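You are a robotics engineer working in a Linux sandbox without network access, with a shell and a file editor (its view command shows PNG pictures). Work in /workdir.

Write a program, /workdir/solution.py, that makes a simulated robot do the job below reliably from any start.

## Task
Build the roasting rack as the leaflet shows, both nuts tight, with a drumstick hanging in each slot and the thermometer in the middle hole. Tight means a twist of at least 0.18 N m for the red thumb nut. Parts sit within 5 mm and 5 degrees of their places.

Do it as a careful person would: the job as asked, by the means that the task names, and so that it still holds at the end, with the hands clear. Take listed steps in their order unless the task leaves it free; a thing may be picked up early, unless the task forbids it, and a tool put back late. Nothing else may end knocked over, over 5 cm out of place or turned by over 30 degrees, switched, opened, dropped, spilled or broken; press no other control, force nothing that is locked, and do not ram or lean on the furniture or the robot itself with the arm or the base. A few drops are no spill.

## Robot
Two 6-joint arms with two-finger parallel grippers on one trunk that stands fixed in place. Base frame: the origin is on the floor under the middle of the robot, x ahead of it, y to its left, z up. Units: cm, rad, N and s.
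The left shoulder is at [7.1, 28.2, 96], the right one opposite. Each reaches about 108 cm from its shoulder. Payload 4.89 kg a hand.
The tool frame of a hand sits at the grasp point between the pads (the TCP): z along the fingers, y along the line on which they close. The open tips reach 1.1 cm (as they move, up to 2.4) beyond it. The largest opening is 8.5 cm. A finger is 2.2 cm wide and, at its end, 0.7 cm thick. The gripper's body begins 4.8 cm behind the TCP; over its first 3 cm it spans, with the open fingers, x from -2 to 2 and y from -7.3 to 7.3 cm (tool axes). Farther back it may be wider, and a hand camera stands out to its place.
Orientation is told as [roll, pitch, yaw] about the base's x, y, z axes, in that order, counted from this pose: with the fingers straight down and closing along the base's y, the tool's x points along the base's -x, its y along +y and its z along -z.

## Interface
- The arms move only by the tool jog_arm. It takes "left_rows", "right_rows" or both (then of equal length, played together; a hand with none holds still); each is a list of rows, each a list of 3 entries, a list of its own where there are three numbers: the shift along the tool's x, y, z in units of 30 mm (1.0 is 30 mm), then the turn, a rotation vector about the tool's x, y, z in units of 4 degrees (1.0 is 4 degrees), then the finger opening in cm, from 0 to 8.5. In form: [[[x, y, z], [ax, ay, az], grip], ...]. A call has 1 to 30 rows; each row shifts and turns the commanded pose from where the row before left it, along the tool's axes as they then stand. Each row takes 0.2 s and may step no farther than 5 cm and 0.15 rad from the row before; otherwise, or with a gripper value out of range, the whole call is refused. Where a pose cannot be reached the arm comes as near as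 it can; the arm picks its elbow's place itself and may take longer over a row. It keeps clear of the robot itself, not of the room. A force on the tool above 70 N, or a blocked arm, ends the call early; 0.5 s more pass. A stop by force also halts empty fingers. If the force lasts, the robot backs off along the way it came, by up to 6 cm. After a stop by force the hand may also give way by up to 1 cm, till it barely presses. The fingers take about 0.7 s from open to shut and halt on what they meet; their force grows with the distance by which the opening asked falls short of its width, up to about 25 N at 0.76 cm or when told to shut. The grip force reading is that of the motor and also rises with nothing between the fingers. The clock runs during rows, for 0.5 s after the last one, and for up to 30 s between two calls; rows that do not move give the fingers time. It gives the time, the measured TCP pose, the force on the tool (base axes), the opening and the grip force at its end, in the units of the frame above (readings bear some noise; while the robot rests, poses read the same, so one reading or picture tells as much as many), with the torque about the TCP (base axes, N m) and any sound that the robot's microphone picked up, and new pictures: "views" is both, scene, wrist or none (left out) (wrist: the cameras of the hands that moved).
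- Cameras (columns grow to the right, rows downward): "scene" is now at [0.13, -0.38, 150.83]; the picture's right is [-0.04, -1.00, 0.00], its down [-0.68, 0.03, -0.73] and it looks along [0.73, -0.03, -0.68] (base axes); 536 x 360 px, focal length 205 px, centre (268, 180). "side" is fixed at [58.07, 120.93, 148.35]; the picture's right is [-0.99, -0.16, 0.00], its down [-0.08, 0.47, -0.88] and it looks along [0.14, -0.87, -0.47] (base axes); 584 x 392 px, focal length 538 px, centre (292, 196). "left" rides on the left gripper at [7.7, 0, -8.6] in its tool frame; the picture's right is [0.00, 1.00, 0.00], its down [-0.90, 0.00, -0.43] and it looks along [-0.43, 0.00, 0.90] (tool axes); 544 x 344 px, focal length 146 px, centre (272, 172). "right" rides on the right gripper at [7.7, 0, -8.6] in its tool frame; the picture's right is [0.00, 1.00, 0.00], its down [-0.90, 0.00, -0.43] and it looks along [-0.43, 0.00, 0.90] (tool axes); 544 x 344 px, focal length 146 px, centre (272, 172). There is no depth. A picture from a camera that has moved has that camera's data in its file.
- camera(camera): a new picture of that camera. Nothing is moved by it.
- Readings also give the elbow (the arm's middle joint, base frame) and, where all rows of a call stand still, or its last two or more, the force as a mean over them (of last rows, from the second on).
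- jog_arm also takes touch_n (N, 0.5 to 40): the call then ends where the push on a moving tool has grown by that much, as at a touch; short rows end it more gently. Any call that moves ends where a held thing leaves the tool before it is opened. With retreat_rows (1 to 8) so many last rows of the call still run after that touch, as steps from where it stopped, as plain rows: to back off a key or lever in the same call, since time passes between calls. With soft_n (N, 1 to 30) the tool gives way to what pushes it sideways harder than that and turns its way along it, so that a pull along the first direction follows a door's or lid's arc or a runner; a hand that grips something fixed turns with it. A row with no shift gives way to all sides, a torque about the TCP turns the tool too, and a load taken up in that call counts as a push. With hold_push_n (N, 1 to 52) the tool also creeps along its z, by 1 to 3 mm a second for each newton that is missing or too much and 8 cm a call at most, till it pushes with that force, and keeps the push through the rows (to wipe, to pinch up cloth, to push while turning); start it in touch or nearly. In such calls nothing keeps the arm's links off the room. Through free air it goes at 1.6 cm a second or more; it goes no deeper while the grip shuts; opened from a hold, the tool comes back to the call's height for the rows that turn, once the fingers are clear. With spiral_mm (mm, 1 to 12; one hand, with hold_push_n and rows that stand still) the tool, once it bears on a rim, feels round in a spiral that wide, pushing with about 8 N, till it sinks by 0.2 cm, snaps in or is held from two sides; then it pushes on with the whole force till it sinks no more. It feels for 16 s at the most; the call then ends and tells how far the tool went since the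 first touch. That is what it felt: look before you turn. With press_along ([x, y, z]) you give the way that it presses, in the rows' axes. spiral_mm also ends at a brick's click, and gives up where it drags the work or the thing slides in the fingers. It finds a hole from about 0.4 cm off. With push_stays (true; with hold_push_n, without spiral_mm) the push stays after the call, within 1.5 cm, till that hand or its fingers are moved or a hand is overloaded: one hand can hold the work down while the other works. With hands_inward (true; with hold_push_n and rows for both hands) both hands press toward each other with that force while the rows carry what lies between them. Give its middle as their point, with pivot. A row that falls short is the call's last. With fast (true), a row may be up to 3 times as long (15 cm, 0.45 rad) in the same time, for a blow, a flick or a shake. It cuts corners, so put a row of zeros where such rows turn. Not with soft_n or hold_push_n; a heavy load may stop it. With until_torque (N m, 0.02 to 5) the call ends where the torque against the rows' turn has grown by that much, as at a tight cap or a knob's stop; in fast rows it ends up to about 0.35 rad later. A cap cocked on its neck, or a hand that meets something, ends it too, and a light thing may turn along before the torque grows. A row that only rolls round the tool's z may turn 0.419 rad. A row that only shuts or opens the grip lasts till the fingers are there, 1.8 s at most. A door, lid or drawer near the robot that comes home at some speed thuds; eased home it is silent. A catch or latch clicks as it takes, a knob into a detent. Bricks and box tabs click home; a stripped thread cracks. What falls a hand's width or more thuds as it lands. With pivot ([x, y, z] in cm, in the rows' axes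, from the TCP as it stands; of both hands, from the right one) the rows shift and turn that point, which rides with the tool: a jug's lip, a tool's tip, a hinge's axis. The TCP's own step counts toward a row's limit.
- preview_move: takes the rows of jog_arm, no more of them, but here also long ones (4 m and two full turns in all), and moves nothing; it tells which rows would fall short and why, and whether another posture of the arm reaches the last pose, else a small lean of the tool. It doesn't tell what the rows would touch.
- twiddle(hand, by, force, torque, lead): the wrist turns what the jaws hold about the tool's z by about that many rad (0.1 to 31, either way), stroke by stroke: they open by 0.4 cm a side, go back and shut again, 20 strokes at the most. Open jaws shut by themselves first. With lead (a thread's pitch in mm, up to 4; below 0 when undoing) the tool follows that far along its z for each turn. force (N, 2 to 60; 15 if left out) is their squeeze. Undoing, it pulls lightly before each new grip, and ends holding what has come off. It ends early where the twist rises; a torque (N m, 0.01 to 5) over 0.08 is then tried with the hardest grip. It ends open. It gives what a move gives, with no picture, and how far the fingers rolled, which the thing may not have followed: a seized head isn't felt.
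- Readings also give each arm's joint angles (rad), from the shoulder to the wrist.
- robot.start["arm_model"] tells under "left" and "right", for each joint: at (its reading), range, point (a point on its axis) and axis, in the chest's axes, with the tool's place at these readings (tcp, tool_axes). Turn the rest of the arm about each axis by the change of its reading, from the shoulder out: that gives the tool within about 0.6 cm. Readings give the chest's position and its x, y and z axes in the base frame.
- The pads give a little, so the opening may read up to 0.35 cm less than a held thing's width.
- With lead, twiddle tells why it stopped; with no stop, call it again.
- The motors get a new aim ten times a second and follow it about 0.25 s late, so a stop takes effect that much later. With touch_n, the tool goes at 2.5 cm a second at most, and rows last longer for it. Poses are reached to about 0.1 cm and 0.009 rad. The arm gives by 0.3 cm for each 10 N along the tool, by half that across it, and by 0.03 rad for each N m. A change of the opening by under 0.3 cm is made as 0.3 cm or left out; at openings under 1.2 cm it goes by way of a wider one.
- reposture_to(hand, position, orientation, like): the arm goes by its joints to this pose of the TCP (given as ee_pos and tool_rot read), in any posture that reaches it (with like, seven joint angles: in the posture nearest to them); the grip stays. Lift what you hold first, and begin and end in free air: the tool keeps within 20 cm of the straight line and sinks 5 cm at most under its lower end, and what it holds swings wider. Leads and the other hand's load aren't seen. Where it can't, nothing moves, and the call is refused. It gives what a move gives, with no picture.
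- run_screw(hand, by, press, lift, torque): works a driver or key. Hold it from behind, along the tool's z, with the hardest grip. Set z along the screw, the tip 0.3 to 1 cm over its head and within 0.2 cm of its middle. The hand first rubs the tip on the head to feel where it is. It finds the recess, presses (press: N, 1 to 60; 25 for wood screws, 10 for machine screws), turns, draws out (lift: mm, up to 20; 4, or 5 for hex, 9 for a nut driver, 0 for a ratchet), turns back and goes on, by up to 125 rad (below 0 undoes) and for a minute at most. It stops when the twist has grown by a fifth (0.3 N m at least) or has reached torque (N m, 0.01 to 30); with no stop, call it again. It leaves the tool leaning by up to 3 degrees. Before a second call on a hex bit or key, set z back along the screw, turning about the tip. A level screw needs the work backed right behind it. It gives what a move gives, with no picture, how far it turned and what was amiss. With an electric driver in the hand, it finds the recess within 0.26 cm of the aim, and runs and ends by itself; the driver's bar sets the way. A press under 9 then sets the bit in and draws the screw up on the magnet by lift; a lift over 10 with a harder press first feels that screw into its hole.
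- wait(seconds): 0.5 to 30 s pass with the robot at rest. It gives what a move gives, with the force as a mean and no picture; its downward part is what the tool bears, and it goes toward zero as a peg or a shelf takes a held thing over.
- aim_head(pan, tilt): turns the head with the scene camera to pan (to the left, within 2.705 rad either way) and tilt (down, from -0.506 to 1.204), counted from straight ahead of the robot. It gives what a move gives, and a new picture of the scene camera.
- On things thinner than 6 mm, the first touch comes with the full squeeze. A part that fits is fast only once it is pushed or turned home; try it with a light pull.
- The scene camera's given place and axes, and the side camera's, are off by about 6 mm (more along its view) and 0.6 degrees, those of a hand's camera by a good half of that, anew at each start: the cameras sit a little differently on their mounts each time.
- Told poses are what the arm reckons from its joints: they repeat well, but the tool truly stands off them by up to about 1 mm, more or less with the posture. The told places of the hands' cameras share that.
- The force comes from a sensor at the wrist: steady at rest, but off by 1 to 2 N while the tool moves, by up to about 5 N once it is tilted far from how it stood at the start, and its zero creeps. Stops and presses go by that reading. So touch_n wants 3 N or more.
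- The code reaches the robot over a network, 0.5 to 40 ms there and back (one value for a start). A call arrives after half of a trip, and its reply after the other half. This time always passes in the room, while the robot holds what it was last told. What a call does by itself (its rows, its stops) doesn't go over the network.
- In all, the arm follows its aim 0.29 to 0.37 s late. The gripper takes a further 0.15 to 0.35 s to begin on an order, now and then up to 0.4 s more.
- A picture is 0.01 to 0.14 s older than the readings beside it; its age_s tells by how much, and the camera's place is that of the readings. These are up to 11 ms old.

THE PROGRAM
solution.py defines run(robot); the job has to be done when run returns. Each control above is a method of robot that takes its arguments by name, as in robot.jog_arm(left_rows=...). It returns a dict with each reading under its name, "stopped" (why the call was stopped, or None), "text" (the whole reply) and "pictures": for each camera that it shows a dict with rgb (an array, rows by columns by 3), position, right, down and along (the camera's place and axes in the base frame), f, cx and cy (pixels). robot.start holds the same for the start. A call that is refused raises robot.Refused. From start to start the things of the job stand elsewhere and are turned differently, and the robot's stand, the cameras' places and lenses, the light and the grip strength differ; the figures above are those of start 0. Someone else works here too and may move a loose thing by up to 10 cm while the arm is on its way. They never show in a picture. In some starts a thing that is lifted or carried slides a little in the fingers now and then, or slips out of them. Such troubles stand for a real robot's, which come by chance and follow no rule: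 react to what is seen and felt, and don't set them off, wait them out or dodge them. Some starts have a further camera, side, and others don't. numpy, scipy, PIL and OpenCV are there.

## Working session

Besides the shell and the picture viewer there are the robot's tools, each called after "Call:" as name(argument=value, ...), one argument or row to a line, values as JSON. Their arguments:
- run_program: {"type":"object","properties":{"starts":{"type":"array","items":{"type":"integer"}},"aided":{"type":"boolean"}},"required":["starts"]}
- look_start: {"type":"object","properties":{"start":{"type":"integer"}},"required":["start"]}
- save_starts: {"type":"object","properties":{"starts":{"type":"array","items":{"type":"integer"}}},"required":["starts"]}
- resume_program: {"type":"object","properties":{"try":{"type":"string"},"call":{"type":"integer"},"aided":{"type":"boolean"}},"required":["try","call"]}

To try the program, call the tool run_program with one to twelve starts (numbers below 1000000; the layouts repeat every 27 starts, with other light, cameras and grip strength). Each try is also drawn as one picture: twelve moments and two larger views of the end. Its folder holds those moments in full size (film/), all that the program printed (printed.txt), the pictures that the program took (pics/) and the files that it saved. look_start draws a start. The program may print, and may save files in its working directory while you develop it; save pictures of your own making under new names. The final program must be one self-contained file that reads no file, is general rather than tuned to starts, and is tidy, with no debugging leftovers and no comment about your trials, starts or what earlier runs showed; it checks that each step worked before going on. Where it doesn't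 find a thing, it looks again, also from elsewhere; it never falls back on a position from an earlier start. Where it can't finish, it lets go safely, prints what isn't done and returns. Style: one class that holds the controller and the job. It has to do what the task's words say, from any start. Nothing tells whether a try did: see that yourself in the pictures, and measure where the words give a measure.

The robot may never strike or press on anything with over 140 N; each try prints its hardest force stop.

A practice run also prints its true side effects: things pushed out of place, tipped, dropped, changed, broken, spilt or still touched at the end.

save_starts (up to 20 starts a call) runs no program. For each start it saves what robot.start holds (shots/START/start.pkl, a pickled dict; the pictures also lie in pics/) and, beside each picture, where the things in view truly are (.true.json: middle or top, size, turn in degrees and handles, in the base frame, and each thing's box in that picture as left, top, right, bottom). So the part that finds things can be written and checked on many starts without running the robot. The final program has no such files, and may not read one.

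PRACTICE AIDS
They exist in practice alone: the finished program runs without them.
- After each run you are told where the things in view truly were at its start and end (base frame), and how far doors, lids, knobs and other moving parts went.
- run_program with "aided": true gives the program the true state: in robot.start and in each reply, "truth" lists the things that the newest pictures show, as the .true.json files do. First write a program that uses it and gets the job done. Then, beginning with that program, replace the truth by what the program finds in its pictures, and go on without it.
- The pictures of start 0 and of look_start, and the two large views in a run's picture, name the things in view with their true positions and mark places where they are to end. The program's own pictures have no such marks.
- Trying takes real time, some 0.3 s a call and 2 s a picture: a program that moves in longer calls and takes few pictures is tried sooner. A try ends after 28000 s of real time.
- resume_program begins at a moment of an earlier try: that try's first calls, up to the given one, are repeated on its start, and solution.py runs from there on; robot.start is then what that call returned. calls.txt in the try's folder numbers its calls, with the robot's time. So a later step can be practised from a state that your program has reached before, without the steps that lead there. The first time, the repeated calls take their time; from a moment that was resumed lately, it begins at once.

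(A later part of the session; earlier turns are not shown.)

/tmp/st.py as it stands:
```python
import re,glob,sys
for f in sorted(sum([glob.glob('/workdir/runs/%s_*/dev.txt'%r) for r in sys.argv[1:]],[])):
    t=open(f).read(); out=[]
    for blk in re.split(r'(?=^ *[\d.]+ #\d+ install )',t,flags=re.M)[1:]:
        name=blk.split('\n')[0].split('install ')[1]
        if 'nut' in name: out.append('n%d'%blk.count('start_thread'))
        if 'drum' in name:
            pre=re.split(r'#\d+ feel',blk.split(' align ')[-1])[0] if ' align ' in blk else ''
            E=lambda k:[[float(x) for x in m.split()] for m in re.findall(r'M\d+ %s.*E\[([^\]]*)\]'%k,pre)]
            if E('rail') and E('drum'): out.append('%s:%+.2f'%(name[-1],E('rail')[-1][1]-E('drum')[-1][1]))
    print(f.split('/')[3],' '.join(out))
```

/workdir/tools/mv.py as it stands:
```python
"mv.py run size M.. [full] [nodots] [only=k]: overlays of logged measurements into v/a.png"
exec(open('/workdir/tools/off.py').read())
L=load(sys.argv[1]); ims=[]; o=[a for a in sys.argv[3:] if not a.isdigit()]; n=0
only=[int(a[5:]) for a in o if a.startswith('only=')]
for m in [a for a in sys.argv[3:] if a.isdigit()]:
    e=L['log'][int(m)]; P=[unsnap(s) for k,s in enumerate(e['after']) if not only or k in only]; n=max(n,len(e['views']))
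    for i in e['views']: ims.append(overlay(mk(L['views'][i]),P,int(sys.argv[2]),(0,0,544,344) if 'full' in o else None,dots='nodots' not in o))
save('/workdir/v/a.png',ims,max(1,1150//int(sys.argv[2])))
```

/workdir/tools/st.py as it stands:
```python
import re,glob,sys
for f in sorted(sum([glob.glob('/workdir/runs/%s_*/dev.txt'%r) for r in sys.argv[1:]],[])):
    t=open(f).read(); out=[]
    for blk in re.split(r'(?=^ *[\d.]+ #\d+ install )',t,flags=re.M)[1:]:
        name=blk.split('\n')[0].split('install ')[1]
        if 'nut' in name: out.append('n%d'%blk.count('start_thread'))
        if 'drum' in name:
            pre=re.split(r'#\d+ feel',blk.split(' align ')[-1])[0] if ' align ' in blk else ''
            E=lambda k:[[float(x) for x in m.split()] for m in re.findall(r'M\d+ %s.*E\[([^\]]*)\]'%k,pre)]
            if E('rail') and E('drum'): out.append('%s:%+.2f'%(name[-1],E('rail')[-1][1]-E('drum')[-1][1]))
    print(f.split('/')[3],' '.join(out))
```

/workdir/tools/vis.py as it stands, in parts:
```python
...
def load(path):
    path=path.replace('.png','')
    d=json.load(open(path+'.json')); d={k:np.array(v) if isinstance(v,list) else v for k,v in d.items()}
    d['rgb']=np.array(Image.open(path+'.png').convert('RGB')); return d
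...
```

```bash
cd /workdir && sed -n '/install the drumstick in slot 1/,/install the drumstick in slot 4/p' runs/042_start188/dev.txt | cut -c1-190 | sed 's/  */ /g; s/\[ /[/g; s/ \]/]/g'
```

```text
1114.3 #463 install the drumstick in slot 1
1115.8 #464 take right drumstick 4
1125.7 M67 drumstick 4 sup 0.51 at [91.92 -15.87 77.75] lean 90.0/90 E[-0.08 -0.07 -0.15] mv 0.06
1127.7 M68 drumstick 4 sup 0.48 at [91.92 -15.9 77.77] lean 89.9/90 E[-0.08 -0.1 -0.13] mv 0.03
1128.7 #472 feel right
1130.8 -> False short [-0.04 -0.02 0.06] p [89.83, -16.14, 78.96] F [-0.3, 0.0, -0.3] T [-0.02, -0.04, 0.01] gap 5.47/0.0
1130.8 #473 close_on right drumstick 4
1138.1 jaws 4.03 gap 4.2/2.5
1142.9 jaws 4.30 gap 4.28/0.1
1145.5 jaws 3.98 gap 4.2/4.6
1145.5 -> p [89.83, -16.13, 78.99] F [-0.4, -0.2, -0.2] T [0.05, -0.04, 0.0] gap 4.2/4.6
1147.5 #486 align right the drumstick in slot 1
1160.8 S69 rail sup 0.38 at [88.6 10.77 92.36] lean 0.0/0 E[-0.1 -0.13 -0.14]
1160.8 M70 drumstick 4 sup 0.36 at [81.99 -3.19 88.73] lean 6.7/6 E[-0.01 -0.09 -0.07] mv 0.09
1160.8 M70 rail sup 0.42 at [88.72 10.89 92.27] lean 0.2/0 E[0.02 -0.01 -0.23] mv 0.20
1164.6 S71 rail sup 0.40 at [88.62 10.78 92.36] lean 0.0/0 E[-0.08 -0.12 -0.14]
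1164.6 M72 drumstick 4 sup 0.36 at [83.07 -3.25 88.58] lean 6.3/6 E[-0.03 -0.05 -0.12] mv 0.07
1164.6 M72 rail sup 0.46 at [88.7 10.92 92.28] lean 0.1/0 E[0. 0.02 -0.22] mv 0.18
1166.1 #501 feel right
1169.6 -> False short [0.07 -0.09 0.09] p [85.66, -3.11, 86.51] F [4.0, 0.4, -9.2] T [0.17, -0.99, -0.02] gap 4.2/4.3
1171.8 S73 rail sup 0.31 at [88.75 10.83 92.36] lean 0.0/0 E[0.05 -0.07 -0.14]
1171.8 M74 drumstick 4 sup 0.31 at [86.58 -3.15 88.51] lean 6.7/6 E[-0.12 -0.05 -0.09] mv 0.37
1174.8 #507 align right the drumstick in slot 1
1179.7 S75 rail sup 0.41 at [88.61 10.75 92.36] lean 0.0/0 E[-0.09 -0.15 -0.14]
1179.7 M76 drumstick 4 sup 0.35 at [82.37 -3.29 88.67] lean 2.1/2 E[-0.03 -0.09 -0.13] mv 0.11
1179.7 M76 rail sup 0.45 at [88.65 10.82 92.34] lean 0.1/0 E[-0.05 -0.08 -0.16] mv 0.08
1183.6 S77 rail sup 0.42 at [88.64 10.77 92.36] lean 0.0/0 E[-0.06 -0.13 -0.14]
1183.6 M78 drumstick 4 sup 0.34 at [83.51 -3.2 88.66] lean 0.8/0 E[0.01 -0.1 -0.14] mv 0.05
1183.6 M78 rail sup 0.47 at [88.72 10.89 92.29] lean 0.1/0 E[0.02 -0.01 -0.21] mv 0.16
1185.2 #519 feel right
1189.0 -> False short [-0.01 -0.07 -0.02] p [86.63, -3.14, 86.76] F [2.6, -0.3, -9.8] T [0.47, -1.05, 0.14] gap 4.2/3.6
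1191.1 S79 rail sup 0.43 at [88.62 10.79 92.36] lean 0.0/0 E[-0.08 -0.11 -0.14]
1191.1 M80 drumstick 4 sup 0.27 at [87.24 -3.05 88.61] lean 11.9/11 E[-0.06 -0.05 -0.09] mv 0.24
1194.0 #525 empty_hands
1194.0 #525 put_down right
1204.6 #528 feel right
1209.0 -> True short [-0.02 0.05 -0.27] p [75.57, -2.47, 78.17] F [-0.8, -0.2, -3.9] T [0.24, -0.12, -0.03] gap 4.12/2.5
1209.0 #529 release right drumstick 4
1212.9 #532 find_rack
1280.7 search pan 7.6s 1
1280.7 S81 pan sup 0.60 at [89.23 10.85 77.06] lean 0.0/0 E[-0.07 -0.05 -0.14]
1280.7 #576 find_again drumstick 4
1320.8 search drumstick 8.1s 0
1320.8 F83 fallen drumstick 86.5s 7
1320.8 drumstick sup 0.42 at [75.62 -4.43 77.05] lean 97.4/97 E[0.02 -0.13 -0.25]
1320.8 drumstick sup 0.42 at [75.62 -4.43 77.07] lean 97.1/97 E[0.02 -0.13 -0.23]
1320.8 drumstick sup 0.42 at [75.62 -4.43 77.07] lean 97.0/97 E[0.02 -0.13 -0.23]
1320.8 #598 identify drumstick 4
1365.7 -> I84 True drumstick 4 sup 0.39 at [75.6 -4.39 77.12] lean 96.8/97 E[-0. -0.09 -0.18] axis [0.01 -0.99 -0.12]
1365.7 #608 take right drumstick 4
1376.3 M85 drumstick 4 sup 0.44 at [75.56 -4.37 77.12] lean 96.8/97 E[-0.04 -0.07 -0.18] mv 0.04
1378.4 M86 drumstick 4 sup 0.40 at [75.57 -4.36 77.13] lean 96.7/97 E[-0.03 -0.06 -0.17] mv 0.01
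1379.3 #615 feel right
1381.5 -> False short [0.04 -0.04 0.01] p [75.52, -2.62, 78.55] F [-1.0, -0.1, -2.7] T [0.2, -0.16, -0.02] gap 5.47/0.1
1381.5 #616 close_on right drumstick 4
1386.0 #621 jog_arm STOP stopped in row 1 (right hand): the held thing left the tool; the commanded pose is now the measured one
1389.8 jaws 4.03 gap 4.12/1.8
1394.5 jaws 4.29 gap 4.33/0.0
1397.1 jaws 3.97 gap 4.12/2.7
1397.1 -> p [75.52, -2.64, 78.57] F [-1.4, -0.1, -2.4] T [0.19, -0.22, -0.04] gap 4.12/2.7
1399.0 #630 align right the drumstick in slot 1
1411.9 S87 rail sup 0.29 at [89.06 11.24 92.36] lean 0.0/0 E[0.36 0.34 -0.14]
1411.9 M88 drumstick 4 sup 0.32 at [82.38 -3.44 88.2] lean 3.3/3 E[0.08 -0.14 -0.2] mv 0.60
1411.9 M88 rail sup 0.32 at [89.02 11.21 92.28] lean 0.2/0 E[0.32 0.31 -0.22] mv 0.10
1416.4 S89 rail sup 0.34 at [88.76 10.72 92.36] lean 0.0/0 E[0.06 -0.18 -0.14]
1416.4 M90 drumstick 4 sup 0.30 at [83.52 -2.82 88.63] lean 0.8/1 E[0.02 -0.12 -0.07] mv 0.04
1416.4 M90 rail sup 0.37 at [88.77 10.73 92.31] lean 0.2/0 E[0.07 -0.17 -0.19] mv 0.06
1420.3 S91 rail sup 0.30 at [88.84 11.38 92.36] lean 0.0/0 E[0.14 0.48 -0.14]
1420.3 M92 drumstick 4 sup 0.30 at [83.62 -3.36 88.61] lean 0.8/1 E[0.02 -0.16 -0.09] mv 0.14
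1420.3 M92 rail sup 0.34 at [88.91 11.36 92.29] lean 0.2/0 E[0.21 0.46 -0.21] mv 0.11
1424.1 S93 rail sup 0.33 at [88.76 10.65 92.36] lean 0.0/0 E[0.06 -0.25 -0.14]
1424.1 M94 drumstick 4 sup 0.28 at [83.65 -2.76 88.54] lean 0.5/0 E[0.05 -0.16 -0.16] mv 0.09
1424.1 M94 rail sup 0.36 at [88.76 10.65 92.31] lean 0.2/0 E[0.06 -0.25 -0.19] mv 0.05
1426.8 #654 feel right
1430.3 -> False short [-0.02 -0.09 0.11] p [86.48, -3.72, 87.15] F [2.8, 1.2, -9.1] T [0.24, -0.96, 0.02] gap 4.16/2.8
1432.4 S95 rail sup 0.26 at [88.94 11.09 92.36] lean 0.0/0 E[0.24 0.19 -0.14]
1432.4 M96 drumstick 4 sup 0.20 at [87.09 -3.57 88.57] lean 13.1/13 E[-0.01 -0.07 -0.03] mv 0.53
1435.4 #660 align right the drumstick in slot 1
1441.2 S97 rail sup 0.36 at [88.74 10.69 92.36] lean 0.0/0 E[0.04 -0.21 -0.14]
1441.2 M98 drumstick 4 sup 0.32 at [82.3 -2.98 88.52] lean 5.6/4 E[-0. -0.08 -0.18] mv 0.05
1441.2 M98 rail sup 0.39 at [88.75 10.68 92.35] lean 0.0/0 E[0.05 -0.22 -0.15] mv 0.02
1445.3 S99 rail sup 0.35 at [88.72 10.69 92.36] lean 0.0/0 E[0.02 -0.21 -0.14]
1445.3 M100 drumstick 4 sup 0.33 at [83.43 -3.44 88.64] lean 2.7/2 E[0.03 -0.14 -0.06] mv 0.02
1445.3 M100 rail sup 0.35 at [88.75 10.68 92.32] lean 0.3/0 E[0.05 -0.22 -0.18] mv 0.06
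1447.0 #672 feel right
1450.7 -> False short [0.02 0.09 0.09] p [86.54, -3.68, 87.45] F [1.9, 0.1, -7.4] T [0.25, -0.57, 0.06] gap 4.16/3.1
1452.8 S101 rail sup 0.30 at [88.7 10.72 92.36] lean 0.0/0 E[0. -0.18 -0.14]
1452.8 M102 drumstick 4 sup 0.33 at [87.54 -3.52 88.61] lean 0.7/1 E[0.04 -0.12 -0.09] mv 0.08
1452.8 #677 feel right
1456.5 -> True short [-0.01 -0.01 -0.22] p [86.37, -3.58, 86.56] F [2.6, 0.4, -5.2] T [0.22, -0.56, 0.05] gap 4.16/3.1
1456.5 #678 release right drumstick 4
1460.8 #681 nudge right drumstick 4 the drumstick in slot 1
1468.5 #685 feel right
1472.0 -> False short [0.07 0.12 -0.09] p [84.75, -3.83, 95.23] F [1.0, 0.6, -6.1] T [0.22, -0.6, 0.04] gap 0.0/17.2
1473.7 #687 inspect right drumstick 4 the drumstick in slot 1
1481.5 S103 rail sup 0.36 at [88.58 10.85 92.36] lean 0.0/0 E[-0.12 -0.05 -0.14]
1481.5 M104 drumstick 4 sup 0.34 at [87.61 -3.42 87.58] lean 0.6/0 E[0.01 -0.02 -0.22] mv 0.09
1481.5 #692 install the drumstick in slot 4
```

```bash
cd /workdir && grep -n "SLOT" src/b_shapes.py src/c_parts.py | head -20; ls runs/042_start188; tail -c 2500 runs/042_start188/printed.txt; python tools/mv.py 042_start188 380 72 74 78 80 100 102 nodots
```

```text
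src/c_parts.py:17:SLOTS = (-14.1, -8.46, -2.82, 2.82, 8.46, 14.1)
src/c_parts.py:18:SLOT_END = -0.5
src/c_parts.py:66:    for y in SLOTS[::-1]:
src/c_parts.py:67:        corners += [(RAIL_FRONT, y + 1.1), (RAIL_FRONT + 0.6, y + 0.7), (SLOT_END, y + 0.7),
src/c_parts.py:68:                    (SLOT_END, y - 0.7), (RAIL_FRONT + 0.6, y - 0.7), (RAIL_FRONT, y - 1.1)]
calls.txt
dev.txt
film
film.png
log.pkl
pics
printed.txt
solution.py
Trouble with the rail: the rail slipped out of the fingers.
Trouble with the drumstick in slot 1: the drumstick 4 did not go into its slot.
Trouble with the drumstick in slot 1: the drumstick 4 did not go into its slot.
Trouble with the drumstick in slot 1: the drumstick 4 did not go into its slot.
The rack is built.
real 2591 s, robot 1794 s, views 196
```

View /workdir/v/a.png

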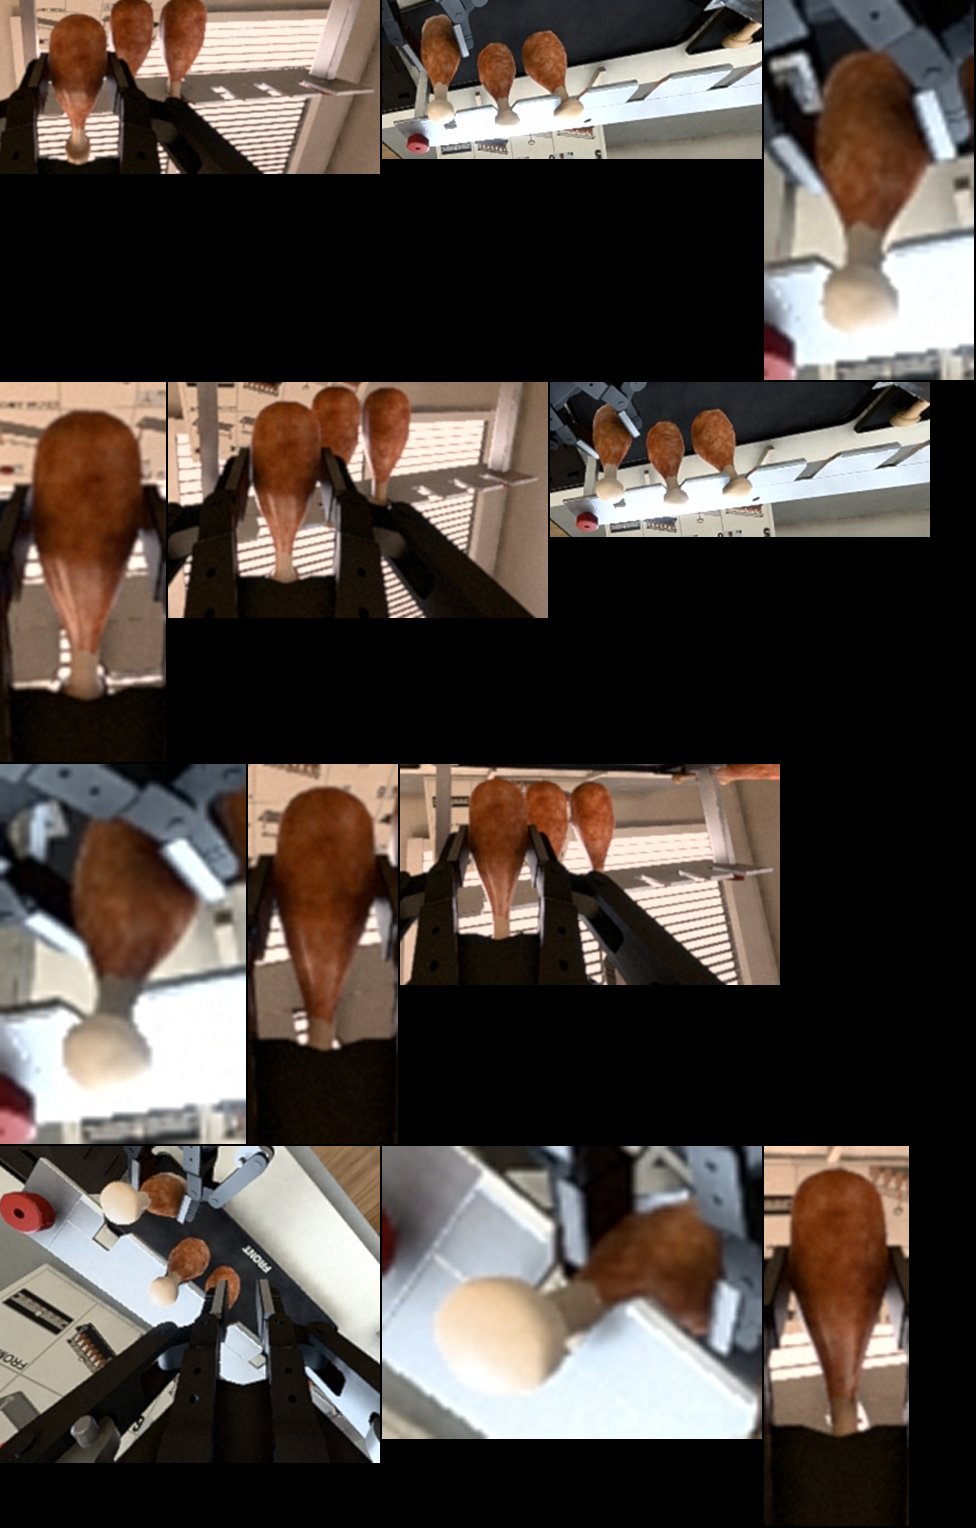

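```bash
cd /workdir && sed -n 1,138p src/c_parts.py; cat tools/off.py
```

```text
# The parts of the kit, in cm. Each outline is given in the part's own axes, with x away
# from the side marked FRONT and z up as the part stands in the finished rack.

BOARD, BOARD_THICKNESS = (18.5, 44.0), 1.4
POST_HOLES = np.array([(-12.5, 31.5, 0.4), (-12.5, 38.5, 0.4)])      # the board's stands for the parts
PROBE_REST, RAIL_REST = np.array([-12.5, -38.5, 7.5]), np.array([14.1, 0, 1.8])
TRAY = (7.8, 10.0, 1.5)
POST_SPAN = 18.62                   # from the rack's middle to a socket
SOCKET_DEPTH = 3.2
BOARD_LEVEL = -3.6                  # the pan's origin lies between the tops of its sockets
POST_SHOULDER, POST_LENGTH = 16.5, 17.6
RAIL_THICKNESS, STUD = 0.4, 0.7     # the stud stands out of the rail by that much
RAIL_LEVEL = POST_SHOULDER + RAIL_THICKNESS - SOCKET_DEPTH
RAIL_FRONT, RAIL_BACK, RAIL_END = -2.97, 2.73, 20.2
SLOTS = (-14.1, -8.46, -2.82, 2.82, 8.46, 14.1)
SLOT_END = -0.5
PROBE_HOLE = np.array([1.62, 0.0, 0.0])
NUT_RADIUS, NUT_HEIGHT, NUT_BORE = 1.27, 1.6, 0.28
COLLAR_RADIUS, COLLAR_HEIGHT = 0.78, 0.48
DIAL_RADIUS, DIAL_HEIGHT, PROBE_LENGTH = 2.1, 1.3, 6.8
MEAT = ((-6.33, 0), (-6.24, 0.8), (-5.73, 1.58), (-5, 1.94), (-4, 2.09), (-2.7, 2.09), (-1.5, 2.0),
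        (-0.5, 1.75), (0.5, 1.39), (1.5, 1.0), (2.8, 0.64))
BONE = ((3.0, 0.62), (4.7, 0.62))
KNUCKLE = ((4.9, 0.8), (5.02, 1.08), (5.25, 1.22), (5.6, 1.23), (6.0, 0.97), (6.3, 0.45), (6.37, 0))


def socket_outline(eye, y=0.0):
    return face(rectangle(1.46, 1.46, (0, y)), 0, 0.25, GREY)


def sockets_outline(eye):
    return np.vstack([socket_outline(eye, y) for y in (-POST_SPAN, POST_SPAN)])


def pan_outline(eye):
    walls = prism(eye, rectangle(7.45, 20.9, (0.3, 0)), BOARD_LEVEL, -1.9, 1.5, 9, -GREY)
    return np.vstack([walls[(np.abs(walls[:, 0]) < 6) | (np.abs(walls[:, 1]) < 19)], sockets_outline(eye)[::3]])


def board_outline(eye):
    return face(rectangle(*BOARD), 0, 2.5, GREY)


def tray_outline(eye):
    return prism(eye, rectangle(*TRAY[:2]), 0, TRAY[2], 1.2, 9, -GREY)


def post_outline(eye):
    """The origin is the middle of the foot."""
    stud = cylinder(eye, 0.27, POST_SHOULDER + 0.2, POST_LENGTH, 0.25)
    return np.vstack([prism(eye, rectangle(0.7, 0.7), 0, POST_SHOULDER, 0.22, 0.7),
                      stud[stud[:, 2] > POST_SHOULDER + 0.3]])


def shaft_outline(eye):
    """The two sides of a short length of post."""
    edges = prism(eye, rectangle(0.7, 0.7), -0.3, 0.3, 9, 0.2)
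    return edges[np.abs(edges[:, 5]) > 0.9]


def rail_outline(eye):
    """The origin is on the top face, midway between the holes for the studs."""
    corners = [(RAIL_FRONT, -RAIL_END), (RAIL_BACK, -RAIL_END), (RAIL_BACK, RAIL_END), (RAIL_FRONT, RAIL_END)]
    for y in SLOTS[::-1]:
        corners += [(RAIL_FRONT, y + 1.1), (RAIL_FRONT + 0.6, y + 0.7), (SLOT_END, y + 0.7),
                    (SLOT_END, y - 0.7), (RAIL_FRONT + 0.6, y - 0.7), (RAIL_FRONT, y - 1.1)]
    rim = face(np.array(corners), 0, 0.5)
    rim = rim[(np.abs(rim[:, 4]) < 0.9) | (np.arange(len(rim)) % 2 == 0)]
    walls = rim[np.sum((eye - rim[:, :3]) * rim[:, 6:9], 1) > 0]
    walls[:, 2] = -RAIL_THICKNESS
    holes = [circle(y * Y, 0.4, 12) for y in (-POST_SPAN, POST_SPAN)] + [circle(PROBE_HOLE, 0.35, 10)]
    return np.vstack([rim, walls] + holes)


def nut_outline(eye):
    """The origin is the middle of the underside."""
    disc = cylinder(eye, NUT_RADIUS, COLLAR_HEIGHT, NUT_HEIGHT, 0.3, RED)
    collar = cylinder(eye, COLLAR_RADIUS, 0, COLLAR_HEIGHT, 0.3, RED)
    outlines = [beside(eye, disc, COLLAR_RADIUS, 0), beside(eye, collar, NUT_RADIUS, COLLAR_HEIGHT)]
    if abs(unit(eye)[2]) > 0.5:
        outlines.append(circle(Z * NUT_HEIGHT * (eye[2] > 0), NUT_BORE, 8, -GREY))
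    return np.vstack(outlines)


def nut_faces(eye, rays):
    """A number for the face of the nut that each ray meets first; 0 where it misses."""
    points = eye + rays[..., None, :] * (norm(eye) + np.arange(-2.4, 2.4, 0.04))[:, None]
    ring = np.digitize(norm(points[..., :2], axis=-1), (NUT_BORE, COLLAR_RADIUS, NUT_RADIUS))
    cell = 4 * ring + np.digitize(points[..., 2], (0, COLLAR_HEIGHT, NUT_HEIGHT))
    first = np.isin(cell, (5, 6, 10)).argmax(-1)[..., None]
    into, out_of = (np.take_along_axis(cell, first - k, -1)[..., 0] for k in (0, 1))
    return np.where(first[..., 0] > 0, 16 * into + out_of, 0)


def drumstick_outline(eye):
    return np.vstack([lathe(eye, MEAT, 0.4, RED), lathe(eye, BONE, 0.4), lathe(eye, KNUCKLE, 0.3)])


def dial_outline(eye):
    """The origin is the middle of the dial's underside."""
    body = cylinder(eye, DIAL_RADIUS, 0, DIAL_HEIGHT, 0.35)
    if eye[2] < DIAL_HEIGHT:
        return body
    return np.vstack([body[body[:, 2] < DIAL_HEIGHT], circle(DIAL_HEIGHT * Z, DIAL_RADIUS, 36)])


def thermometer_outline(eye):
    probe = cylinder(eye, 0.2, -PROBE_LENGTH, 0, 0.25)
    return np.vstack([dial_outline(eye), probe if eye[2] < 0 else beside(eye, probe, DIAL_RADIUS, 0)])


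def dish(x, half_x, half_y, floor, height):
    walls = [box((x + s * (half_x - 0.3), 0, floor + height / 2), (0.3, half_y, height / 2)) for s in (-1, 1)]
    walls += [box((x, s * (half_y - 0.3), floor + height / 2), (half_x, 0.3, height / 2)) for s in (-1, 1)]
    return np.vstack(walls + [box((x, 0, floor), (half_x, half_y, 0.3))])


OUTLINES = {"pan": pan_outline, "socket": socket_outline, "board": board_outline, "tray": tray_outline,
            "post": post_outline, "rail": rail_outline, "nut": nut_outline, "drumstick": drumstick_outline,
            "thermometer": thermometer_outline}
SOLIDS = {
    "pan": dish(0.3, 7.5, 21, BOARD_LEVEL, 1.7),
    "socket": box((0, 0, -1.8), (1.45, 1.45, 1.75)),
    "board": np.vstack([box((0, 0, -2), BOARD + (2,)), box((0, 0, -BOARD_THICKNESS - 20), (90, 150, 20)),
                        box((BOARD[0] + 13, 0, 10), (8, 24, 15))]),          # with the table and the leaflet
    "stands": np.vstack([box(POST_HOLES.mean(0) + 1.9 * Z, (2.6, 6.8, 2.3)),
                         box(PROBE_REST - 3.8 * Z, (2.5, 2.5, 3.7)),
                         *(box(RAIL_REST + (0, y, -1.1), (3, 0.6, 0.6)) for y in (-10.5, 10.5))]),
    "tray": dish(0, TRAY[0], TRAY[1], 0, TRAY[2]),
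    "post": np.vstack([box((0, 0, 8.25), (0.7, 0.7, 8.25)), box((0, 0, 17), (0, 0, 0.35), 0.27)]),
    "rail": box((-0.12, 0, -0.2), (2.85, RAIL_END, 0.2)),
    "nut": box((0, 0, 0.8), (0.5, 0.5, 0.1), 0.7),
    "drumstick": np.vstack([box((0, 0, -3), (0, 0, 1.2), 2.1), box((0, 0, 0), radius=1.6),
                            box((0, 0, 3), (0, 0, 2), 0.7), box((0, 0, 5.5), radius=1.0)]),
    "thermometer": np.vstack([box((0, 0, 0.65), (1.3, 1.3, 0.05), 0.65), box((0, 0, -3.4), (0, 0, 3.2), 0.2)]),
}
"offline replay helpers; exec after building"
import sys,glob,pickle,time,numpy as np,cv2
from PIL import Image
for _f in sorted(glob.glob('/workdir/src/[a-z]_*.py')): exec(compile(open(_f).read(),_f,'exec'))
np.set_printoptions(precision=2,suppress=True,linewidth=170)
def load(d): return pickle.load(open('/workdir/runs/%s/log.pkl'%d,'rb'))
def mk(v,told=False):
    raw=cv2.imdecode(v['png'],1); t=v['told']
    pose=frame(t['position'],Rotation.from_matrix(np.column_stack([t[k] for k in('right','down','along')])).as_matrix()) if told else v['pose'].copy()
    return Record(raw=raw,rgb=cv2.GaussianBlur(raw.astype(np.float32)/255,(0,0),.6),slopes={},trusted=False,f=v['f'],centre=v['centre'],pose=pose,
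        free=np.unpackbits(v['free'])[:np.prod(v['shape'])].reshape(v['shape']).astype(np.float32),other_arm=v['other_arm'],v=v,camera=v['camera'],tag=v.get('tag'))
def unsnap(s,pose=None):
    t=thing(s['name'],s['kind'],s['pose'].copy() if pose is None else pose.copy()); t.play,t.hinge,t.blockers,t.support=s['play'],s['hinge'],s['blockers'],s['support']
    if s['shape'] in globals(): t.shape=globals()[s['shape']]
    return t
def rv(T): return np.r_[T[:3,3],np.degrees(Rotation.from_matrix(T[:3,:3]).as_rotvec())]
def overlay(v,parts,s=4,box=None,pad=12,dots=True):
    px=[draw(v,p.shape,p.pose,p.blockers)[1] for p in parts]; a=np.vstack(px+[project(v,np.array([middle_of(p) for p in parts]))[0]]) if px else None
    H,W=v.raw.shape[:2]
    l,t,r,b=box or (int(np.clip(a[:,0].min()-pad,0,W-20)),int(np.clip(a[:,1].min()-pad,0,H-20)),int(np.clip(a[:,0].max()+pad,20,W)),int(np.clip(a[:,1].max()+pad,20,H)))
    if s>20: s=min(10,s/max(r-l,b-t))
    im=cv2.resize(v.raw[t:b,l:r],None,fx=s,fy=s,interpolation=cv2.INTER_CUBIC)
    for a in px*dots:
        for q,f in zip(a,read(v.free,a)):
            cv2.circle(im,tuple(np.round(np.clip((q-(l,t)+.5)*s-.5,-9999,9999)).astype(int).tolist()),1 if s>1.5 else 0,(0,255,0) if f>.9 else (255,0,255),-1)
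    return im
def save(path,ims,cols=1):
    rows=[]
    for k in range(0,len(ims),cols):
        r=ims[k:k+cols]; h=max(i.shape[0] for i in r)
        rows.append(np.hstack([np.pad(i,((0,h-i.shape[0]),(0,2),(0,0))) for i in r]))
    w=max(i.shape[1] for i in rows)
    Image.fromarray(np.vstack([np.pad(i,((0,2),(0,w-i.shape[1]),(0,0))) for i in rows])).save(path)
TRUE={'post':'post','rail':'rail','nut':'nut','drumstick':'drum','thermometer':'thermo','pan':'pan','tray':'tray'}
def centre_of(t):
    return at(t.pose,{'post':(0,0,8.8),'rail':(-.12,0,-.2),'nut':(0,0,.8),'thermometer':(0,0,-2.75),'pan':(.27,0,-1.8),'tray':(0,0,.95)}.get(t.kind,(0,0,0)))
def err(t,truth):
    c=centre_of(t); T=[u for u in truth if t.kind in TRUE and TRUE[t.kind] in u['name']]
    return c-min(T,key=lambda u:norm(u['centre']-c))['centre'] if T else np.full(3,np.nan)
def plane(v,T,ar,br,s,g=1):
    u=np.arange(ar[0],ar[1],np.sign(ar[1]-ar[0])/s); w=np.arange(br[0],br[1],np.sign(br[1]-br[0])/s)
    P=at(T,np.stack([*np.meshgrid(u,w),np.zeros((len(w),len(u)))],-1)); px=project(v,P)[0].astype(np.float32)
    im=cv2.remap(v.raw,px,None,cv2.INTER_CUBIC).copy()
    if g:
        for k in np.arange(np.ceil(min(ar)/g)*g,max(ar),g):
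            x=min(int(round(abs(k-ar[0])*s)),im.shape[1]-1); im[::6,x]=(0,255,0); cv2.putText(im,'%g'%k,(x+1,10),0,.35,(255,255,0))
        for k in np.arange(np.ceil(min(br)/g)*g,max(br),g):
            y=min(int(round(abs(k-br[0])*s)),im.shape[0]-1); im[y,::6]=(0,255,0); cv2.putText(im,'%g'%k,(1,y-1),0,.35,(255,255,0))
    return im
def job():
    return RackBuilder(Record(start={},Refused=KeyError))
```

```bash
cd /workdir && cat > /tmp/slots.py <<'E'
import pickle,glob,numpy as np
np.set_printoptions(precision=2,suppress=True,linewidth=170)
allo=[]
for f in sorted(glob.glob('/workdir/runs/0[34]*/log.pkl')):
    try: L=pickle.load(open(f,'rb'))
    except Exception as e: continue
    best=None
    for v in L['views'][::-1]:
        T=v['truth'] or []
        d=[u for u in T if 'drum' in u['name'] and 87<u['centre'][2]<88.3]; r=[u for u in T if 'rail' in u['name']]
        if len(d)==6 and r: best=(d,r[0]); break
    if not best: continue
    d,r=best; o=np.array(sorted(u['centre'][1]-r['centre'][1] for u in d)); allo.append(o)
    print(f.split('/')[3],o-np.array([-14.1,-8.46,-2.82,2.82,8.46,14.1]),r['centre'],{k:r[k] for k in r if k in('turn','yaw')})
print(np.mean(allo,0),np.std(allo,0))
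E
python /tmp/slots.py
```

```text
030_start114 [-0.1  -0.04  0.02  0.08  0.04  0.  ] [84.1, 11.1, 92.5] {'yaw': -89.0}
030_start130 [0.   0.06 0.12 0.18 0.14 0.1 ] [84.1, 11.1, 92.5] {'yaw': -90.0}
030_start131 [0.   0.06 0.12 0.18 0.14 0.  ] [84.2, 0.9, 92.5] {'yaw': -90.0}
040_start115 [-0.1  -0.04 -0.08  0.08  0.04  0.  ] [83.9, -3.9, 92.5] {'yaw': -90.0}
040_start145 [ 0.   -0.04 -0.08  0.08  0.24  0.1 ] [84.0, -3.9, 92.5] {'yaw': -90.0}
040_start179 [-0.1   0.06 -0.08  0.18  0.24  0.2 ] [83.9, 5.9, 92.5] {'yaw': -90.0}
040_start181 [ 0.    0.06 -0.08  0.08  0.14  0.1 ] [88.1, 5.9, 92.5] {'yaw': -91.0}
040_start185 [ 0.   -0.04 -0.18  0.08  0.04  0.  ] [83.8, 1.1, 92.5] {'yaw': -90.0}
040_start186 [ 0.   -0.04 -0.18 -0.02  0.14  0.1 ] [83.7, 1.2, 92.5] {'yaw': -89.0}
040_start187 [ 0.    0.06 -0.08  0.18  0.14  0.  ] [88.6, -3.8, 92.5] {'yaw': -89.0}
040_start188 [-0.    0.06 -0.18 -0.02 -0.06  0.  ] [88.6, 10.9, 92.5] {'yaw': -91.0}
042_start181 [0.1  0.06 0.02 0.18 0.24 0.1 ] [88.6, 6.1, 92.5] {'yaw': -93.0}
042_start188 [-0.2   0.06 -0.18 -0.02 -0.06  0.  ] [88.6, 10.9, 92.5] {'yaw': -91.0}
042_start190 [-0.1   0.06 -0.08  0.18  0.04  0.1 ] [89.1, 1.1, 92.5] {'yaw': -90.0}
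042_start191 [-0.1   0.06  0.02  0.08  0.14  0.1 ] [83.9, 1.1, 92.5] {'yaw': -89.0}
042_start194 [-0.1   0.06  0.02 -0.02  0.04  0.1 ] [89.0, -3.9, 92.5] {'yaw': -90.0}
042_start203 [-0.    0.06 -0.08  0.18  0.04  0.1 ] [88.5, 5.8, 92.5] {'yaw': -91.0}
042_start206 [ 0.    0.06  0.02 -0.02  0.04  0.1 ] [84.0, 5.9, 92.5] {'yaw': -90.0}
[-14.14  -8.43  -2.87   2.91   8.56  14.17] [0.07 0.04 0.09 0.08 0.09 0.06]
```

```bash
cd /workdir && grep -c "into its slot" runs/03[48]*/printed.txt runs/04*/printed.txt | grep -v ":0"; python tools/st.py 040 042;  sed -n '/install the drumstick in slot 1/,/install the drumstick in slot 4/p' runs/042_start194/dev.txt | cut -c1-190 | sed 's/  */ /g; s/\[ /[/g; s/ \]/]/g' | grep -v "jaws\|#"
```

```text
runs/038_start166/printed.txt:1
runs/041_start206/printed.txt:2
runs/042_start188/printed.txt:3
runs/042_start194/printed.txt:2
040_start115 n1 n1 3:-0.04 2:-0.06 1:-0.07 4:+0.10 5:+0.06 6:-0.01
040_start145 n1 n1 3:-0.13 2:+0.03 1:-0.02 4:+0.08 5:+0.13 6:+0.17
040_start179 n1 n1 3:-0.05 2:+0.00 1:+0.00 4:+0.09 5:+0.16 6:+0.07
040_start181 n1 n1 3:-0.07 2:-0.07 1:-0.08 4:+0.15 5:+0.17 6:+0.04
040_start185 n1 n1 3:-0.09 2:+0.02 1:+0.08 4:+0.13 5:+0.06 6:+0.04
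040_start186 n1 n1 3:-0.04 2:-0.02 1:+0.01 4:+0.01 5:+0.09 6:+0.01
040_start187 n1 n1 3:+0.06 2:-0.03 1:-0.12 4:+0.18 5:+0.15 6:+0.06
040_start188 n1 n1 3:-0.24 2:+0.09 1:+0.14 4:-0.06 5:-0.01 6:-0.08
042_start181 n1 n7 3:+0.02 2:+0.00 1:-0.01 4:+0.10 5:+0.11 6:+0.05
042_start188 n1 n4 3:-0.15 2:+0.07 1:-0.08 4:-0.03 5:-0.11 6:+0.02
042_start190 n1 n1 3:-0.08 2:+0.16 1:+0.18 4:+0.11 5:+0.04 6:+0.06
042_start191 n1 n1 3:-0.02 2:+0.09 1:-0.02 4:+0.08 5:+0.14 6:+0.19
042_start194 n1 n1 3:+0.00 2:+0.16 1:+0.21 4:+0.11 5:+0.02 6:+0.06
042_start202 n2
042_start203 n1 n1 3:-0.15 2:+0.14 1:+0.14 4:+0.12 5:+0.11 6:+0.12
042_start206 n1 n1 3:-0.08 2:-0.05 1:+0.03 4:+0.00 5:+0.13 6:+0.16
 986.4 M61 drumstick 4 sup 0.51 at [91.88 -30.8 77.91] lean 89.8/90 E[-0.12 0. 0.01] mv 0.02
 988.4 M62 drumstick 4 sup 0.46 at [91.88 -30.81 77.93] lean 89.7/90 E[-0.12 -0.01 0.03] mv 0.02
 991.3 -> False short [0.01 -0.04 0.04] p [89.74, -31.03, 79.14] F [0.4, 0.4, 0.2] T [-0.08, 0.05, 0.02] gap 5.49/0.1
1001.3 -> p [89.72, -31.05, 79.09] F [0.0, -0.3, 0.4] T [0.01, -0.01, -0.01] gap 4.17/4.6
1014.6 S63 rail sup 0.45 at [89. -3.79 92.49] lean 0.0/0 E[-0.1 0.11 -0.01]
1014.6 M64 drumstick 4 sup 0.43 at [82.58 -17.76 88.85] lean 7.7/6 E[0.08 0.04 -0.05] mv 0.16
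1014.6 M64 rail sup 0.47 at [89.07 -3.7 92.43] lean 0.2/0 E[-0.03 0.2 -0.07] mv 0.13
1018.1 S65 rail sup 0.44 at [89.01 -3.8 92.49] lean 0.0/0 E[-0.09 0.1 -0.01]
1018.1 M66 drumstick 4 sup 0.45 at [83.11 -17.8 88.81] lean 7.2/8 E[0.01 0. 0.01] mv 0.13
1018.1 M66 rail sup 0.46 at [89.1 -3.69 92.41] lean 0.4/0 E[0. 0.21 -0.09] mv 0.16
1021.9 S67 rail sup 0.44 at [89. -3.8 92.49] lean 0.0/0 E[-0.1 0.1 -0.01]
1021.9 M68 drumstick 4 sup 0.43 at [83.54 -17.83 88.75] lean 6.9/7 E[0.04 -0.03 -0.05] mv 0.07
1021.9 M68 rail sup 0.44 at [89.07 -3.69 92.43] lean 0.1/0 E[-0.03 0.21 -0.07] mv 0.14
1027.1 -> False short [0.05 -0.02 -0.06] p [86.09, -17.92, 86.76] F [-3.2, -0.6, -5.1] T [0.12, -0.75, 0.02] gap 4.17/3.7
1029.1 S69 rail sup 0.46 at [89. -3.76 92.49] lean 0.0/0 E[-0.1 0.14 -0.01]
1029.1 M70 drumstick 4 sup 0.39 at [87.17 -17.84 88.85] lean 4.2/4 E[0.07 -0.04 -0.05] mv 0.29
1036.5 S71 rail sup 0.45 at [89.01 -3.83 92.49] lean 0.0/0 E[-0.09 0.07 -0.01]
1036.5 M72 drumstick 4 sup 0.42 at [82.91 -17.87 88.75] lean 1.6/1 E[0.11 0.03 -0.05] mv 0.07
1036.5 M72 rail sup 0.46 at [89.09 -3.73 92.42] lean 0.2/0 E[-0.01 0.17 -0.08] mv 0.14
1040.4 S73 rail sup 0.45 at [89. -3.79 92.49] lean 0.0/0 E[-0.1 0.11 -0.01]
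1040.4 M74 drumstick 4 sup 0.42 at [84.03 -17.88 88.77] lean 0.5/0 E[0.13 0.02 -0.03] mv 0.05
1040.4 M74 rail sup 0.47 at [89.16 -3.67 92.38] lean 0.3/0 E[0.06 0.23 -0.12] mv 0.23
1044.0 S75 rail sup 0.44 at [89. -3.78 92.49] lean 0.0/0 E[-0.1 0.12 -0.01]
1044.0 M76 drumstick 4 sup 0.41 at [83.9 -17.73 88.71] lean 0.4/1 E[0.1 0.07 -0.09] mv 0.02
1044.0 M76 rail sup 0.48 at [89.11 -3.69 92.41] lean 0.2/0 E[0.01 0.21 -0.09] mv 0.16
1047.6 S77 rail sup 0.44 at [89. -3.79 92.49] lean 0.0/0 E[-0.1 0.11 -0.01]
1047.6 M78 drumstick 4 sup 0.43 at [84.01 -17.78 88.77] lean 0.6/1 E[0.11 0.02 -0.03] mv 0.03
1047.6 M78 rail sup 0.44 at [89.19 -3.64 92.36] lean 0.2/0 E[0.09 0.26 -0.14] mv 0.27
1053.4 -> False short [0.01 -0.1 -0.09] p [87.02, -17.79, 86.79] F [-2.6, -1.3, -5.7] T [0.28, -0.8, 0.05] gap 4.12/3.3
1055.4 S79 rail sup 0.42 at [89. -3.75 92.49] lean 0.0/0 E[-0.1 0.15 -0.01]
1055.4 M80 drumstick 4 sup 0.39 at [87.6 -17.6 88.69] lean 14.4/14 E[0.1 0. -0.01] mv 0.38
1070.5 -> True short [0. 0.07 -0.14] p [75.45, -17.36, 78.26] F [-1.3, -0.6, 1.5] T [0.18, -0.18, -0.09] gap 4.09/1.5
1138.9 search pan 5.8s 1
1138.9 S81 pan sup 0.67 at [89.4 -3.89 77.19] lean 0.0/0 E[-0.1 0.01 -0.01]
1175.2 search drumstick 3.8s 0
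1175.2 F83 fallen drumstick 39.6s 6
1175.2 drumstick sup 0.50 at [75.38 -19.16 77.44] lean 89.5/90 E[-0.12 -0.06 -0.06]
1175.2 drumstick sup 0.50 at [75.38 -19.16 77.44] lean 89.5/90 E[-0.12 -0.06 -0.06]
1175.2 drumstick sup 0.50 at [75.38 -19.15 77.44] lean 89.5/90 E[-0.12 -0.05 -0.06]
1221.1 -> I84 True drumstick 4 sup 0.41 at [75.4 -19.08 77.47] lean 89.9/90 E[-0.1 0.02 -0.03] axis [0.01 -1. 0.]
1236.2 M85 drumstick 4 sup 0.52 at [75.4 -19.1 77.47] lean 89.8/90 E[-0.1 -0. -0.03] mv 0.02
1238.1 M86 drumstick 4 sup 0.44 at [75.41 -19.09 77.46] lean 89.8/90 E[-0.09 0.01 -0.04] mv 0.01
1240.9 -> False short [-0.04 0.01 -0.03] p [75.43, -17.24, 78.71] F [-0.8, -0.5, -0.4] T [0.08, -0.12, -0.03] gap 5.57/0.1
1263.8 -> p [75.44, -17.25, 78.74] F [-0.7, -0.7, 0.1] T [0.1, -0.1, -0.03] gap 4.03/2.3
1279.0 S87 rail sup 0.44 at [88.98 -3.8 92.49] lean 0.0/0 E[-0.12 0.1 -0.01]
1279.0 M88 drumstick 4 sup 0.41 at [82.99 -17.78 88.7] lean 0.6/0 E[0.09 0.02 -0.] mv 0.10
1279.0 M88 rail sup 0.44 at [89.08 -3.7 92.42] lean 0.2/0 E[-0.02 0.2 -0.08] mv 0.15
1282.9 S89 rail sup 0.44 at [89. -3.81 92.49] lean 0.0/0 E[-0.1 0.09 -0.01]
1282.9 M90 drumstick 4 sup 0.42 at [83.92 -17.82 88.76] lean 0.5/0 E[0.02 -0.02 -0.04] mv 0.12
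1282.9 M90 rail sup 0.46 at [89.07 -3.71 92.43] lean 0.2/0 E[-0.03 0.19 -0.07] mv 0.14
1288.1 -> False short [-0.02 0. -0.02] p [86.9, -18.35, 86.99] F [-3.0, -1.0, -4.7] T [0.19, -0.71, 0.06] gap 4.03/2.7
1290.1 S91 rail sup 0.34 at [89.09 -3.82 92.49] lean 0.0/0 E[-0.01 0.08 -0.01]
1290.1 M92 drumstick 4 sup 0.42 at [88.17 -18.07 88.75] lean 1.6/1 E[0.07 0.03 -0.05] mv 0.15
1293.6 -> True short [-0.02 0. -0.19] p [86.7, -18.35, 85.96] F [-2.7, -0.9, -4.3] T [0.23, -0.76, 0.09] gap 4.03/3.4
1310.6 -> False short [-0.02 -0.05 -0.02] p [84.56, -18.18, 94.92] F [-3.0, -0.5, -4.3] T [0.19, -0.8, 0.01] gap 0.0/32.9
1320.4 S93 rail sup 0.38 at [88.99 -3.83 92.49] lean 0.0/0 E[-0.11 0.07 -0.01]
1320.4 M94 drumstick 4 sup 0.45 at [87.97 -18.04 87.7] lean 1.1/0 E[0.07 0.06 -0.1] mv 0.26
```

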